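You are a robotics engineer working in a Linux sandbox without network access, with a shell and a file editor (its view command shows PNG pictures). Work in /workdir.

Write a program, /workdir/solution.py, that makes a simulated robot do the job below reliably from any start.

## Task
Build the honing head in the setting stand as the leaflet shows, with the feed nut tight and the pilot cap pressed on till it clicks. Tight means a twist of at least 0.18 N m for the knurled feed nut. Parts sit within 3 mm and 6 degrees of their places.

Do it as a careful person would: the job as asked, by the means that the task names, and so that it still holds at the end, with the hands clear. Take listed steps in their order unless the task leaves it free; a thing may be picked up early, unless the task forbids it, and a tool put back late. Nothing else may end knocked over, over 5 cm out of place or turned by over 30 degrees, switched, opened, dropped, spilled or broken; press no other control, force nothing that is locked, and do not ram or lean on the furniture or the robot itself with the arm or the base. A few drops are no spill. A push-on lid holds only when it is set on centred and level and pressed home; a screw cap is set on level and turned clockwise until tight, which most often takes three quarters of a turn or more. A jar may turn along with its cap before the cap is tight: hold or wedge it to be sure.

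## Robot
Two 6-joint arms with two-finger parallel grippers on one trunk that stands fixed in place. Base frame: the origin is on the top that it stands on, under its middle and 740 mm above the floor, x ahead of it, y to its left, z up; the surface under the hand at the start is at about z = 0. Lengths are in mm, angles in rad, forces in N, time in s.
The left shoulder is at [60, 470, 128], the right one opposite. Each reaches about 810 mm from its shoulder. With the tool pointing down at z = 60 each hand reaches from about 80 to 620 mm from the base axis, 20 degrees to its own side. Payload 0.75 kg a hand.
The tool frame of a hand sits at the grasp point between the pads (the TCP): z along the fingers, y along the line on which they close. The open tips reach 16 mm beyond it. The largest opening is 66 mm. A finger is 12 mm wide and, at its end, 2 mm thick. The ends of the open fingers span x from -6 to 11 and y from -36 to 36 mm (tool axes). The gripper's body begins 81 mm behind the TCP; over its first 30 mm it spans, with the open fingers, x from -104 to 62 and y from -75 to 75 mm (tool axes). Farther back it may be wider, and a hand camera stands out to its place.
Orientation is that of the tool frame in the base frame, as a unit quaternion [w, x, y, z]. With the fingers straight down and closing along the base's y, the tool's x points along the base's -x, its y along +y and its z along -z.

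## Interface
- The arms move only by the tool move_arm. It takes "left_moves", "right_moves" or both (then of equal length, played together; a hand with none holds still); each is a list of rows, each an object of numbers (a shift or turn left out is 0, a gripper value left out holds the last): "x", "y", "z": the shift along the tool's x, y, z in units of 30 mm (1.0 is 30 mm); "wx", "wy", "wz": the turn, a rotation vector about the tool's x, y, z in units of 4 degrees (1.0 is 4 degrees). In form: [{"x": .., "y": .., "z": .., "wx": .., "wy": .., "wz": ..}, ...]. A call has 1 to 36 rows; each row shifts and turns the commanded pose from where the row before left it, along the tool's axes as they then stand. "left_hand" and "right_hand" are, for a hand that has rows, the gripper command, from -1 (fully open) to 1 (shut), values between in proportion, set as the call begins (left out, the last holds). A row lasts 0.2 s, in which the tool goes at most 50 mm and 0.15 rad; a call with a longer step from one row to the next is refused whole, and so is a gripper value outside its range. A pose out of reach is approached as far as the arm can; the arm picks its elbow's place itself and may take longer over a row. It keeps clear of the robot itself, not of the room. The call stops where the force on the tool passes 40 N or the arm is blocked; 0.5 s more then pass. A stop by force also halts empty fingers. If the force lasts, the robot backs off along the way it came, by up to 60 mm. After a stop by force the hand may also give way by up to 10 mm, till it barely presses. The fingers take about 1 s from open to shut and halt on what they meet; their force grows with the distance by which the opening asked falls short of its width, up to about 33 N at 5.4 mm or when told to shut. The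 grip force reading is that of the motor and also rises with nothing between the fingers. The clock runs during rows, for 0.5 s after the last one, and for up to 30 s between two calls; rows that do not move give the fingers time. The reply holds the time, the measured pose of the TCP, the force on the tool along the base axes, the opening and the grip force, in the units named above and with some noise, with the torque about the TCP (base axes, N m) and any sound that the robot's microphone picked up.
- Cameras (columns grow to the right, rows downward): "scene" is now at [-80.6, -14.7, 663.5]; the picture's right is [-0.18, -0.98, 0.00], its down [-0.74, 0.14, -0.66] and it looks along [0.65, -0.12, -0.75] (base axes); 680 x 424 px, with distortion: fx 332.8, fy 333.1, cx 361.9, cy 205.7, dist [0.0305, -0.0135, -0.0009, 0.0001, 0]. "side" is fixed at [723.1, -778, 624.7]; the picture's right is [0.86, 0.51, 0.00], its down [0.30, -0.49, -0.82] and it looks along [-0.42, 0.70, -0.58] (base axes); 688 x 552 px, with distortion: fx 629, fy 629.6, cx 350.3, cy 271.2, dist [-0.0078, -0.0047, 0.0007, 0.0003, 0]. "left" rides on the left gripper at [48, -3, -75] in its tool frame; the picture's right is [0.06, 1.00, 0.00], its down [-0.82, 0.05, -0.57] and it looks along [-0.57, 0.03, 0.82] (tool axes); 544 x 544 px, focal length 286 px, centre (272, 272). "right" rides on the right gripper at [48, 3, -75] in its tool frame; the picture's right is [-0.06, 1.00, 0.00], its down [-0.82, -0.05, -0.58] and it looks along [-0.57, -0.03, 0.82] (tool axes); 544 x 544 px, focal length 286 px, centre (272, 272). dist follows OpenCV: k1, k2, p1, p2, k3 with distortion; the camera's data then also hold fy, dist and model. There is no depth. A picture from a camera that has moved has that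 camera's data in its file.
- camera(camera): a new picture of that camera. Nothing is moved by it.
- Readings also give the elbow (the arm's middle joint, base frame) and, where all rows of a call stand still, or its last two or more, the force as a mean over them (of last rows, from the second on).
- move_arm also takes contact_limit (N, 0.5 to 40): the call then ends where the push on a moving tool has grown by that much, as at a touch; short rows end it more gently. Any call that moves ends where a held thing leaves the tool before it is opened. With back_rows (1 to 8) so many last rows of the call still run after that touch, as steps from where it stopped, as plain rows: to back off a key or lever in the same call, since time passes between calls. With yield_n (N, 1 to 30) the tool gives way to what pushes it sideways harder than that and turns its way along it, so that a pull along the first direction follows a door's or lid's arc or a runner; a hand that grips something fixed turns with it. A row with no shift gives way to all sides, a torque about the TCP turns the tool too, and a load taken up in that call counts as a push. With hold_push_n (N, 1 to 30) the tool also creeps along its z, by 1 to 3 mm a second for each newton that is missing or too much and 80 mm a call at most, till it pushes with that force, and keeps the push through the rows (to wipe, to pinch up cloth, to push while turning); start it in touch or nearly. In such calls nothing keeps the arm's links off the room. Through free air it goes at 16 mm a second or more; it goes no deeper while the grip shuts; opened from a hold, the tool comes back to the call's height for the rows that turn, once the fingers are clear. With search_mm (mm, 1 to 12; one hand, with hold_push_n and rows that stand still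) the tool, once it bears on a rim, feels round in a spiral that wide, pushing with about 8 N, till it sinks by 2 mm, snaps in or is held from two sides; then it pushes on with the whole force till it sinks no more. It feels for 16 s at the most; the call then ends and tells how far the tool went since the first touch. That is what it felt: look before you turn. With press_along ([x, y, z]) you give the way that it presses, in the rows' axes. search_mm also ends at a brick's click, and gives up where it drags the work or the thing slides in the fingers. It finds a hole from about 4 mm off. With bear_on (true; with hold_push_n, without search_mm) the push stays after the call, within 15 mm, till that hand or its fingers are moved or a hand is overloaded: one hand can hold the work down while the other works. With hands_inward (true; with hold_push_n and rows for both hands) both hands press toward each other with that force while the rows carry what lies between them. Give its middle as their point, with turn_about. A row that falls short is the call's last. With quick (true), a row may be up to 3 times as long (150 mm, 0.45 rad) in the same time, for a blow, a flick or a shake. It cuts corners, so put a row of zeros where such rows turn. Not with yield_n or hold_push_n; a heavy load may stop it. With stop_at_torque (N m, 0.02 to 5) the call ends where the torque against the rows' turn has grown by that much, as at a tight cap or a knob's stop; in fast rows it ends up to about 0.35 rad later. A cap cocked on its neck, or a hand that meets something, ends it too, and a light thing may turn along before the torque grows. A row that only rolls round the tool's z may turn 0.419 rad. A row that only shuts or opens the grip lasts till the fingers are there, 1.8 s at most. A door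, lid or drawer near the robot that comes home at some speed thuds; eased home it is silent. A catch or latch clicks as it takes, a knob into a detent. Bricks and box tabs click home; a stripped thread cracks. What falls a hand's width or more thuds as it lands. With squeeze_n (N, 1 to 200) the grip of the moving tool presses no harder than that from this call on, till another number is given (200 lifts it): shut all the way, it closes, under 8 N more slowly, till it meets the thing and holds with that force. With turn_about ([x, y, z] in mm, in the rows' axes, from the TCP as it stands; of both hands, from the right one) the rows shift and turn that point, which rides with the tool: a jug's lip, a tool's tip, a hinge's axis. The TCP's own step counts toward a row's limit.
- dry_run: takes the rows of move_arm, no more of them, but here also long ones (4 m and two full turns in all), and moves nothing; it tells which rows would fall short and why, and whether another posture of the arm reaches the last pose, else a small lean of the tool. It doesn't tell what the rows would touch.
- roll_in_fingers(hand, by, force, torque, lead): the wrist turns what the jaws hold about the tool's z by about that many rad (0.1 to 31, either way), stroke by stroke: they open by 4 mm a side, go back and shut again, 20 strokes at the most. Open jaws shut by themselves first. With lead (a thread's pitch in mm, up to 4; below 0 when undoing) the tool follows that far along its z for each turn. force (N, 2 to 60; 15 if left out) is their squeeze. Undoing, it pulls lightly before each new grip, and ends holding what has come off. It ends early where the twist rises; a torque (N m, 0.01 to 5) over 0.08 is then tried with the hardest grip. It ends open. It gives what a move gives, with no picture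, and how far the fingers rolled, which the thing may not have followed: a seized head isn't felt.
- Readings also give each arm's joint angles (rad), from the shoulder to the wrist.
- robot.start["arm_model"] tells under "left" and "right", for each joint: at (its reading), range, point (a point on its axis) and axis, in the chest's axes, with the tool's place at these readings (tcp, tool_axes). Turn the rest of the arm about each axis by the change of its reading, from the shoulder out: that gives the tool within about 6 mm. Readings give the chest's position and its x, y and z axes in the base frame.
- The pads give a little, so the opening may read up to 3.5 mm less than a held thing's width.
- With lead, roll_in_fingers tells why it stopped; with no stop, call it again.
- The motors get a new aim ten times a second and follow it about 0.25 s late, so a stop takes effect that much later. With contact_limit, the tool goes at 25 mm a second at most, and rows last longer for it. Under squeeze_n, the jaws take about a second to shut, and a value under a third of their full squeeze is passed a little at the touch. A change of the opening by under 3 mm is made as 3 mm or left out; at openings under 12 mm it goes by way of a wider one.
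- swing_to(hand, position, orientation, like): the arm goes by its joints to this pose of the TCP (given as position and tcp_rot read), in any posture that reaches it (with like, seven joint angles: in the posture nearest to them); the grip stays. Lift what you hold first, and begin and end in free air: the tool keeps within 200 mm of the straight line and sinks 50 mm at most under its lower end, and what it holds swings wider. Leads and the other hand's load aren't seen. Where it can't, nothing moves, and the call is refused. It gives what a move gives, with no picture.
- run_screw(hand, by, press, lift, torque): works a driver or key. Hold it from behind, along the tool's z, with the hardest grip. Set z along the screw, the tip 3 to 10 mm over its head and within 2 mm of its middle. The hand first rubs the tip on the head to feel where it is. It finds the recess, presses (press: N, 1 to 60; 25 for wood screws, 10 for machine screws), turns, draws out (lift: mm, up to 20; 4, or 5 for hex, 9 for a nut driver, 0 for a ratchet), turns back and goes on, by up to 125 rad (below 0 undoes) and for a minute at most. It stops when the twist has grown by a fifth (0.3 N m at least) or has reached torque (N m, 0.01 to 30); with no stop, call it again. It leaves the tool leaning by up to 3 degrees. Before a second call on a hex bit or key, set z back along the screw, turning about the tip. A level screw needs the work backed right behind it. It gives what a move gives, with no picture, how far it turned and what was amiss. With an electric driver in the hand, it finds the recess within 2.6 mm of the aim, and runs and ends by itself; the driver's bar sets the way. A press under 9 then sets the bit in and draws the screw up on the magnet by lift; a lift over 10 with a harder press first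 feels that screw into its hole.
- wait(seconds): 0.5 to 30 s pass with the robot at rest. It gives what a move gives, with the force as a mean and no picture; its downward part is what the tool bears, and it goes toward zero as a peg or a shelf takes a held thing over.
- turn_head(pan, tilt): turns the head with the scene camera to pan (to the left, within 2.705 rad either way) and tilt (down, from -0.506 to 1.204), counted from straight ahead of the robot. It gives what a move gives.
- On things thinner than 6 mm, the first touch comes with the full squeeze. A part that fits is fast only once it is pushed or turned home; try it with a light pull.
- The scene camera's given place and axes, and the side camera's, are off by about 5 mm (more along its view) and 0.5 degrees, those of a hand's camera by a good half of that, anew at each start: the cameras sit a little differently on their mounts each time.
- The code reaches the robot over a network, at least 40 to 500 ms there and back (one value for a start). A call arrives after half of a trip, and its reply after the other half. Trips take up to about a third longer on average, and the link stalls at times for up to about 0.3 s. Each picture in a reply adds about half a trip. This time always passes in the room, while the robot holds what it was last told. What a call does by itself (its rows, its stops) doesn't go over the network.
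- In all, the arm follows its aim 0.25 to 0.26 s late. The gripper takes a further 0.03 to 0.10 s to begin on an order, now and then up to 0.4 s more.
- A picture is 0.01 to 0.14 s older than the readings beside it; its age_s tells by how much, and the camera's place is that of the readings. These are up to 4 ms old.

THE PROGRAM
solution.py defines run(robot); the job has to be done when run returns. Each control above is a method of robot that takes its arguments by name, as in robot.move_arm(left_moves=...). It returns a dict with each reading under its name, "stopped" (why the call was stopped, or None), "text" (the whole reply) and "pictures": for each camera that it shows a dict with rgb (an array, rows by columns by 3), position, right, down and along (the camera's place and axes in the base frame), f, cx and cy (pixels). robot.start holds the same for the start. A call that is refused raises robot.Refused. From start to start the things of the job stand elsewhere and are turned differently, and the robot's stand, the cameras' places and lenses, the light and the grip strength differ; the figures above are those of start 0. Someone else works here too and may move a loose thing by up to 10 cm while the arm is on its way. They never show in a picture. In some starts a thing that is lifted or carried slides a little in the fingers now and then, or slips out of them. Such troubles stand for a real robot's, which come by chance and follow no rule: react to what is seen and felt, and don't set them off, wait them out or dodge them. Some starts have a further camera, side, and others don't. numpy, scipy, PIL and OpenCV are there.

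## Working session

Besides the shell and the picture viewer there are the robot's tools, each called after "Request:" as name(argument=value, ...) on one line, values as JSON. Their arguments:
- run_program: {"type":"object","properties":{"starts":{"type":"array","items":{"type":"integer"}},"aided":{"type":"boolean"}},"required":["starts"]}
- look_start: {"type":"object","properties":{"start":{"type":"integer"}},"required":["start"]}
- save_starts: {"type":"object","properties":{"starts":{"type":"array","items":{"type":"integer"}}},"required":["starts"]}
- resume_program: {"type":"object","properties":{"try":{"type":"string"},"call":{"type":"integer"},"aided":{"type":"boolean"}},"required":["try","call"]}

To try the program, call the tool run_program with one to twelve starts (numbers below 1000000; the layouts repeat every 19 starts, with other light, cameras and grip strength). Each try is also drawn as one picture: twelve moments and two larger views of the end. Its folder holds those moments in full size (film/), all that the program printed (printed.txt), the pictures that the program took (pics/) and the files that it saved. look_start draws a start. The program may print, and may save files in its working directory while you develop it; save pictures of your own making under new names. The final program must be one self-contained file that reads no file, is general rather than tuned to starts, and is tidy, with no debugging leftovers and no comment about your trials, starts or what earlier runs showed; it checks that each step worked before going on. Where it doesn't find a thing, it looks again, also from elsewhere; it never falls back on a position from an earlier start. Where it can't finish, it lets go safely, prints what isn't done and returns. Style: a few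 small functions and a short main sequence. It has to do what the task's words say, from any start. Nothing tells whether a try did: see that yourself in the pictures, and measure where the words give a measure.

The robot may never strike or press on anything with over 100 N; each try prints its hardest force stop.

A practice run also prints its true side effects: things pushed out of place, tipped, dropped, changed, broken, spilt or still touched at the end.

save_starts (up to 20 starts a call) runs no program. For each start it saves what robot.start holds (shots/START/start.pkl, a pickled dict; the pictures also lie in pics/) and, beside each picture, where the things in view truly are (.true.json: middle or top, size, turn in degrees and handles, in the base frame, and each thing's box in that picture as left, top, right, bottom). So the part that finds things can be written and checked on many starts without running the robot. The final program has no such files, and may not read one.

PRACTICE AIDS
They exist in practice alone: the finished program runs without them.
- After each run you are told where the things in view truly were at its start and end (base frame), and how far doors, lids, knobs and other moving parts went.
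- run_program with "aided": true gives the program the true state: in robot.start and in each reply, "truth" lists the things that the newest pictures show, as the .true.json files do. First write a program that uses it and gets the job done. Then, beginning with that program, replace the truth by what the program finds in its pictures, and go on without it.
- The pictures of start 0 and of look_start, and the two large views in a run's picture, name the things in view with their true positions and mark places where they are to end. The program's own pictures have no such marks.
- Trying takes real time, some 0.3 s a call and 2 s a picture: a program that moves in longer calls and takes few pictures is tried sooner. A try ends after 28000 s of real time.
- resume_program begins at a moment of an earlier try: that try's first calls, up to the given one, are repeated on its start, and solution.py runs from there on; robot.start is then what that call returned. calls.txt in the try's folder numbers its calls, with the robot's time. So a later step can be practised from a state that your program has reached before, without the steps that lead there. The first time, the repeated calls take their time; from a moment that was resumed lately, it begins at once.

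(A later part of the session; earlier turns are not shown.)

```bash
cd /workdir/dev; wc -l src/*; cat build.py; cat ed.py
```

```text
   96 src/a_math.py
  316 src/b_shapes.py
  189 src/c_vision.py
  223 src/d_arm.py
   69 src/e_calib.py
  130 src/f_cell.py
  184 src/g_plan.py
   73 src/h0_colour.py
  240 src/h_find.py
  267 src/i_steps.py
   60 src/j_main.py
 1847 total
import sys,glob,re,os
D=os.path.dirname(os.path.abspath(__file__))
def source(debug=True):
    s=''.join(open(f).read() for f in sorted(glob.glob(D+'/src/*.py')))
    if debug: return s+open(D+'/dbg.py').read()
    return ''.join(l for l in s.splitlines(True) if '#DBG' not in l).rstrip()+'\n'
if __name__=='__main__':
    a=sys.argv[1:] 
    s=source(False) if a==['final'] else source()+''.join(open(D+'/'+f).read() for f in a)
    compile(s,'solution.py','exec'); open(D+'/../solution.py','w').write(s); print(len(s.splitlines()),'lines')
def edit(name,*pairs):
    p='/workdir/dev/src/'+name+'.py'; s=open(p).read()
    for a,b in zip(pairs[::2],pairs[1::2]):
        assert s.count(a)==1,(name,s.count(a),a[:70])
        s=s.replace(a,b)
    open(p,'w').write(s)
def between(name,start,end,new):
    p='/workdir/dev/src/'+name+'.py'; s=open(p).read(); i=s.index(start); j=s.index(end,i) if end else len(s)
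    open(p,'w').write(s[:i]+new+s[j:])
```

```bash
cd /workdir/dev/src; cat a_math.py b_shapes.py
```

```text
"""Builds the honing head in the setting stand.

The hand cameras are calibrated on the fingers and the arms' joint offsets on the fixtures. Every part is then
found by fitting its edges in a picture, picked up, measured again in the fingers, set in place and checked.
Lengths are in mm and angles in rad; poses are 4 x 4 matrices in the base frame unless their name says otherwise.
"""
import functools
import itertools

import cv2
import numpy as np
from scipy.optimize import linear_sum_assignment
from scipy.spatial import ConvexHull, cKDTree
from scipy.spatial.transform import Rotation

cv2.setNumThreads(1)
DEG = np.pi / 180
RANDOM = np.random.default_rng(0)


class Failed(Exception):
    """A step did not work."""


# ---------------------------------------------------------------- poses

def frame(position=(0, 0, 0), turn=(0, 0, 0)):
    """The pose with this position and this rotation vector."""
    pose = np.eye(4)
    pose[:3, :3] = cv2.Rodrigues(np.array(turn, float))[0]
    pose[:3, 3] = position
    return pose


def shift(x=0, y=0, z=0):
    return frame((x, y, z))


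def spin(angle):
    return frame(turn=(0, 0, angle))


def pitch(angle):
    return frame(turn=(0, angle, 0))


def twist(vector):
    return frame(vector[:3], vector[3:])


def untwist(pose):
    return np.concatenate([pose[:3, 3], cv2.Rodrigues(pose[:3, :3])[0].ravel()])


def inv(pose):
    result = np.eye(4)
    result[:3, :3] = pose[:3, :3].T
    result[:3, 3] = -pose[:3, 3] @ pose[:3, :3]
    return result


def apply(pose, points):
    return np.asarray(points, float) @ pose[:3, :3].T + pose[:3, 3]


def level(pose):
    """The pose, stood upright on the table."""
    return shift(*pose[:2, 3]) @ spin(np.arctan2(pose[1, 0], pose[0, 0]))


def norm(vectors):
    return np.linalg.norm(vectors, axis=-1)


def first(items):
    return items[0]


def spread(x, y, z, rx, ry, rz):
    """The covariance of a pose from its standard deviations in mm and degrees."""
    return np.diag(np.square([x, y, z, rx * DEG, ry * DEG, rz * DEG]))


def carry_over(cov, pose):
    """A pose covariance given in some frame, seen from the frame that has this pose in it."""
    back = inv(pose)
    turn = back[:3, :3]
    adjoint = np.block([[turn, np.cross(back[:3, 3], turn.T).T], [np.zeros((3, 3)), turn]])
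    return adjoint @ cov @ adjoint.T


def slopes_of(function, at):
    """How the pose function(at) moves, in its own frame, with each of its arguments."""
    back = inv(function(at))
    return np.array([untwist(back @ function(at + 1e-3 * step)) / 1e-3 for step in np.eye(len(at))]).T


# ---------------------------------------------------------------- shapes

class Shape:
    """What a camera sees of a thing (edges and round flanks) and the room it takes (convex solids)."""

    def __init__(self, spacing):
        self.spacing = spacing
        self.points, self.tangents = np.zeros((0, 3)), np.zeros((0, 3))
        self.flanks, self.hulls, self.planes = [], [], []

    def steps(self, length, least=1):
        count = max(least, round(length / self.spacing))
        return (np.arange(count) + 0.5) / count

    def add(self, points, tangents):
        self.points, self.tangents = np.vstack([self.points, points]), np.vstack([self.tangents, tangents])
        return self

    def line(self, a, b):
        a, b = np.array(a, float), np.array(b, float)
        length = norm(b - a)
        along = 0.5 + self.steps(length - 1)[:, None] * (length - 1)
        return self.add(a + along * (b - a) / length, np.tile((b - a) / length, (len(along), 1)))

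    def chain(self, corners, z):
        for a, b in zip(corners, corners[1:]):
            self.line((*a, z), (*b, z))
        return self

    def rectangle(self, x0, x1, y0, y1, z):
        return self.chain([(x0, y0), (x1, y0), (x1, y1), (x0, y1), (x0, y0)], z)

    def ring(self, radius, z, at=(0, 0), start=0, end=2 * np.pi):
        angles = start + self.steps(radius * (end - start), 6) * (end - start)
        cos, sin = np.cos(angles), np.sin(angles)
        return self.add(np.c_[cos, sin, 0 * cos] * radius + (*at, z), np.c_[-sin, cos, 0 * cos])

    def flank(self, a, b, radius_a, radius_b):
        a, b = np.array(a, float), np.array(b, float)
        length = norm(b - a)
        self.flanks.append((a, (b - a) / length, radius_a, (radius_b - radius_a) / length, self.steps(length) * length))
        return self

    def solid(self, corners):
        self.hulls.append(np.array(corners, float))
        self.planes.append(np.unique(ConvexHull(corners).equations.round(5), axis=0))
        return self

    def box(self, x0, x1, y0, y1, z0, z1, edges="top foot sides"):
        for name, z in (("top", z1), ("foot", z0)):
            if name in edges:
                self.rectangle(x0, x1, y0, y1, z)
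        if "sides" in edges:
            for x, y in itertools.product((x0, x1), (y0, y1)):
                self.line((x, y, z0), (x, y, z1))
        return self.solid(list(itertools.product((x0, x1), (y0, y1), (z0, z1))))

    def rod(self, r0, r1, z0, z1, edges="top foot sides", at=(0, 0)):
        for name, radius, z in (("top", r1, z1), ("foot", r0, z0)):
            if name in edges:
                self.ring(radius, z, at)
        if "sides" in edges:
            self.flank((*at, z0), (*at, z1), r0, r1)
        return self.solid([(at[0] + radius * np.cos(angle), at[1] + radius * np.sin(angle), z)
                           for radius, z in ((r0, z0), (r1, z1)) for angle in np.arange(20) * np.pi / 10])

    def corners(self):
        return np.vstack(self.hulls)

    def middle(self):
        return (self.corners.min(0) + self.corners.max(0)) / 2

    def balls(self):
        """Middles and radii of balls that hold the solids."""
        middles = np.array([(hull.min(0) + hull.max(0)) / 2 for hull in self.hulls])
        return middles, np.array([norm(hull - middle).max() for hull, middle in zip(self.hulls, middles)])

    def skins(self):
        """Points on the faces of each solid; the first solid bears the thing's colour."""
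        skins = []
        for faces in (hull[ConvexHull(hull).simplices] for hull in self.hulls):
            areas = norm(np.cross(faces[:, 1] - faces[:, 0], faces[:, 2] - faces[:, 0]))
            skins.append((RANDOM.dirichlet((1, 1, 1), (200, 1)) @ RANDOM.choice(faces, 200, p=areas / areas.sum()))[:, 0])
        return skins

    def outline(self, eye):
        """The edges and the flanks' outlines as seen from the eye, with their directions."""
        points, tangents = [self.points], [self.tangents]
        for foot, axis, radius, taper, along in self.flanks:
            height = (eye - foot) @ axis
            out = eye - foot - height * axis
            distance = max(norm(out), 1e-6)
            cos = np.clip((radius + taper * height) / distance, -1, 1)
            for side in (1, -1):
                normal = (cos * out + side * np.sqrt(1 - cos ** 2) * np.cross(axis, out)) / distance
                points.append(foot + normal * radius + along[:, None] * (axis + taper * normal))
                tangents.append(np.tile((axis + taper * normal) * (abs(cos) < 0.97), (len(along), 1)))
        return np.vstack(points), np.vstack(tangents)

    def hides(self, points, eye, grown):
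        """Which points the solids, grown by so much, hide from the eye."""
        hidden = np.zeros(len(points), bool)
        rays = eye - points
        for planes, middle, radius in zip(self.planes, *self.balls):
            near = np.flatnonzero(norm(np.cross(middle - points, rays)) < (radius + 2) * norm(rays))
            if len(near):
                rate = rays[near] @ planes[:, :3].T + 1e-9
                cut = -(points[near] @ planes[:, :3].T + planes[:, 3] - grown) / rate
                enters, leaves = np.where(rate < 0, cut, 0).max(1), np.where(rate > 0, cut, 1).min(1)
                hidden[near] |= np.maximum(enters, 0) < np.minimum(leaves, 1)
        return hidden

    def gap(self, points, radii, within=30):
        """The least distance of these balls from the solids, counted up to `within`."""
        least = within
        for planes, middle, radius in zip(self.planes, *self.balls):
            near = norm(points - middle) < radius + radii + least
            if near.any():
                least = min(least, ((points[near] @ planes[:, :3].T + planes[:, 3]).max(1) - radii[near]).min())
        return least


def stand_shape():
    shape = Shape(2).box(-24, 24, -24, 24, 16, 42).rectangle(-9.8, 9.8, -9.8, 9.8, 42)
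    corners = [(-47, -57), (47, -57), (47, 57), (-47, 57)]
    for a, b in zip(corners, corners[1:] + corners[:1]):
        shape.flank((*a, 13), (*b, 13), 3, 3).flank((*a, 5), (*b, 5), 3, 3)
    rounding = np.array([way for way in itertools.product((-1, 0, 1), repeat=3) if any(way)])
    shape.solid(np.vstack([3 * rounding / norm(rounding)[:, None] + (*a, z) for a in corners for z in (5, 13)]))
    for bolt in itertools.product((-37, 37), (-47, 47)):
        shape.ring(6, 17.2, bolt).rod(4.5, 4.5, 16, 21.2, "", bolt)
    return shape


def bolted(shape, ear, start, end):
    """Adds the two ears by which a fixture is bolted down."""
    for side in (1, -1):
        shape.box(-ear, ear, side * start, side * end, 0, 3.5, "top")
    return shape


def rack_shape():
    shape = bolted(Shape(2.5).box(-20, 20, -100, 100, 0, 26), 11.8, 100, 122.6)
    for y in POCKETS:
        shape.rectangle(-7, 7, y - 7, y + 7, 26)
    return shape.ring(4.2, 6.7, (0, 112)).ring(4.2, 6.7, (0, -112))


def holder_shape():
    shape = Shape(2.5).box(-35, 35, -35, 35, 0, 6).box(-18, 18, -18, 18, 6, 32)
    return bolted(shape, 11.8, 35, 58)


def strip_shape():
    shape = bolted(Shape(2.5).box(-18, 18, -85, 85, 0, 6), 11.8, 85, 108)
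    shape.rod(8, 8, 6, 18, "foot sides", (0, -60)).rod(3, 3, 18, 24, "", (0, -60))
    return shape.rod(3.5, 3.5, 6, 18, "top sides").rod(3.5, 3.5, 6, 18, "top sides", (0, 60))


def leaflet_shape():
    shape = Shape(8).chain([(-96, -210), (-96, 210)], 2).chain([(53, -210), (53, 210)], 265)
    shape.line((-96, 210, 2), (53, 210, 265)).line((-96, -210, 2), (53, -210, 265))
    return shape.solid([(x, y, z) for y in (-210, 210) for x, z in ((-96, 0), (-96, 2), (53, 265), (97, 0))])


def robot_shape():
    """The camera post and the feet of both arms, with the room that the robot keeps round them."""
    shape = Shape(10).rod(52, 52, 0, 70, "").box(-34, 34, -34, 34, 70, 110, "")
    shape.solid([(x + lean, y, z) for x in (-28, 28) for y in (-26, 26) for lean, z in ((0, 105), (-120, 500))])
    for y in (470, -470):
        shape.rod(107, 107, 0, 85, "", (60, y)).rod(76, 76, 85, 170, "", (60, y)).box(-150, 0, y - 60, y + 60, 0, 75, "")
    return shape


def body_shape():
    shape = Shape(1.5).rod(21, 21, 26, 86, "foot sides").box(-8, 8, -8, 8, 0, 26, "foot sides").ring(9.65, 86)
    slot = np.array([(20.6, -3.83), (15.25, -3.83), (15.25, -6.3), (11.6, -6.3)])
    for quarter in np.arange(4) * np.pi / 2:
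        corners = np.vstack([slot, slot[::-1] * (1, -1)]) @ spin(quarter)[:2, :2].T
        shape.chain(corners, 86).chain(corners[[0, -1]], 32.5)
        shape.ring(20.2, 86, start=quarter + 0.19, end=quarter + np.pi / 2 - 0.19)
        for corner in corners[[0, -1]]:
            shape.line((*corner, 32.5), (*corner, 86))
    return shape.rod(3.8, 3.8, 86, 121.5, "sides").rod(3.9, 3.9, 121.5, 136.5).rod(3, 3, 136.5, 156, "top sides")


def stone_shape():
    """A stone with its abrasive towards +x; both its ends are alike."""
    shape = Shape(1).box(0.4, 5.65, -3.5, 3.5, 11.3, 50.7)
    shape.box(-5.8, -2.85, -5.9, 5.9, 0, 62, "sides").box(-5.8, 0.14, -3.4, 3.4, 0, 62, "")
    half = [(0.14, 3.4), (-2.85, 3.4), (-2.85, 5.9), (-5.8, 5.9)]
    end = half + [(x, -y) for x, y in half[::-1]] + half[:1]
    return shape.chain(end, 0).chain(end, 62)


def ring_shape(radius, height, rim, bore):
    """A ring whose rounded upper rim and bore each show at a (radius, height)."""
    shape = Shape(1).rod(radius, rim[0], 0.5, rim[1]).rod(bore[0] - 1, bore[0] - 1, 0, height, "")
    return shape.ring(*bore).ring(bore[0], height - bore[1])


def cone_shape():
    shape = Shape(1).rod(8.4, 8.4, 18, 49.2, "top sides").rod(6.3, 8.3, 0, 18, "foot sides").rod(7.6, 7.6, 49, 50, "")
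    return shape.ring(4.9, 50).ring(4.9, 0)


def cap_shape():
    return Shape(1).rod(9, 9, 0, 13.7).rod(9, 5, 13.7, 18, "top sides")


def finger_corners(opening, side):
    """The corners of one finger in the tool frame: four each at its tip, its knee and its root."""
    sections = ((-0.95, 9.04, 0, 1.3, 16), (-15.36, 16.91, 3.97, 19.5, -24), (-27, 27, 4, 22, -62))
    return np.array([(x, side * (opening / 2 + y), z) for x0, x1, y0, y1, z in sections
                     for x, y in ((x0, y0), (x1, y0), (x1, y1), (x0, y1))])


def fingers_shape(opening):
    shape = Shape(1)
    for side in (1, -1):
        corners = finger_corners(opening, side)
        for a, b in ((0, 1), (0, 4), (2, 6), (1, 2)):
            shape.line(corners[a], corners[b])
        shape.solid(corners[:8]).solid(corners[4:])
    return shape


def grid(xs, ys, zs):
    return np.array(list(itertools.product(xs, ys, zs)), float)


@functools.lru_cache(maxsize=32)
def hand_balls(opening):
    """Middles and radii of balls that cover the hand, in the tool frame."""
    fingers = []
    for side in (1, -1):
        tip, knee, root = finger_corners(opening, side).reshape(3, 4, 3)
        for a, b, count in ((tip, knee, 11), (knee, root, 6)):
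            for share in np.linspace(0, 1, count):
                section = a + share * (b - a)
                fingers += [section + part * (np.roll(section, 1, 0) - section) for part in (0, 1 / 3, 2 / 3)]
    groups = ((np.vstack(fingers), 0),
              (grid((-22, 0, 22), np.linspace(-66, 66, 11), (-90, -104)), 13),
              (grid((38, 52), (-8, 8), (-80, -95)), 16),
              (grid(np.linspace(-90, -45, 4), (-14, 14), np.linspace(-97, -160, 5)), 20),
              (grid((0,), (0,), (-130, -155, -180, -205)), 48))
    return np.vstack([points for points, _ in groups]), np.concatenate([[radius] * len(points) for points, radius in groups])


POCKETS, POCKET_FLOOR, WALL = (-75, -25, 25, 75), 6, 445
SHAPES = {"table": Shape(1).box(-400, WALL - 25, -620, 620, -1, 0, ""),
          "stand": stand_shape(), "rack": rack_shape(), "holder": holder_shape(), "strip": strip_shape(),
          "leaflet": leaflet_shape(), "robot": robot_shape(), "body": body_shape(), "stone": stone_shape(),
          "cone": cone_shape(), "cup": ring_shape(22.5, 16, (22.5, 14.8), (9.7, 16)),
          "spring": ring_shape(8, 18, (7.9, 16.9), (5.5, 17.6)), "washer": ring_shape(12.8, 6, (13, 5.4), (4.5, 5.6)),
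          "nut": ring_shape(15.9, 14, (15.5, 13.8), (5.3, 14)), "cap": cap_shape()}
FIXTURES = ("stand", "rack", "strip", "holder")
ROUND = ("cone", "cup", "spring", "washer", "nut", "cap")
SYMMETRY = {"body": 90, "stone": 360, **dict.fromkeys(FIXTURES, 180), **dict.fromkeys(ROUND, 15)}
LYING = {"stone": [(0, 5.8), (76, 4.9), (180, 5.65), (284, 4.9)],
         **{kind: [(roll, radius) for roll in range(0, 360, 15)]
            for kind, radius in (("body", 21), ("cone", 8.4), ("spring", 8), ("cap", 9))}}


def resting(kind, yaw=0, tilt=0, roll=0, height=None):
    """The pose of a thing that is turned like this (in degrees), with its middle so high over the origin."""
    middle = SHAPES[kind].middle
    turn = spin(yaw * DEG) @ pitch(-tilt * DEG) @ spin(roll * DEG)
    return shift(z=middle[2] if height is None else height) @ turn @ shift(*-middle)


def upright_poses(kind):
    return [resting(kind, yaw) for yaw in range(-180, 180, 15) if -SYMMETRY[kind] <= 2 * yaw < SYMMETRY[kind]]


def lying_poses(kind):
    return [resting(kind, yaw, 90, roll, height) for roll, height in LYING.get(kind, ()) if roll < SYMMETRY[kind]
            for yaw in range(0, 360, 15)]


def leaning_poses(kind):
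    """Poses in which one edge of a thing lies on something higher than what bears the other."""
    rolls = range(0, SYMMETRY[kind], 30 if kind == "body" else 90)
    poses = [resting(kind, yaw, tilt, roll, 0) for tilt in ((25, 50, 72, 108) if kind in LYING else (15, 35))
             for roll in rolls for yaw in range(0, 360, 20)]
    return [shift(z=-apply(pose, SHAPES[kind].corners)[:, 2].min()) @ pose for pose in poses]


class Thing:
    """A shape at a pose; `base` is the fixture that it is seated on, `exact` tells that a hand's camera has measured it."""

    def __init__(self, kind, pose, shape=None):
        self.kind, self.pose, self.shape = kind, pose, shape or SHAPES[kind]
        self.base, self.exact = None, False

    def at(self, pose):
        return Thing(self.kind, pose, self.shape)

    @property
    def middle(self):
        return apply(self.pose, self.shape.middle)

    def in_sight(self, points, eye, others):
        """Which of these points of the thing neither it nor the others hide from the eye."""
        keep = np.arange(len(points))
        for other in [self, *others]:
            back = inv(other.pose)
            keep = keep[~other.shape.hides(apply(back @ self.pose, points[keep]), apply(back, eye), -0.12 if other is self else 0.7)]
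        return keep
```

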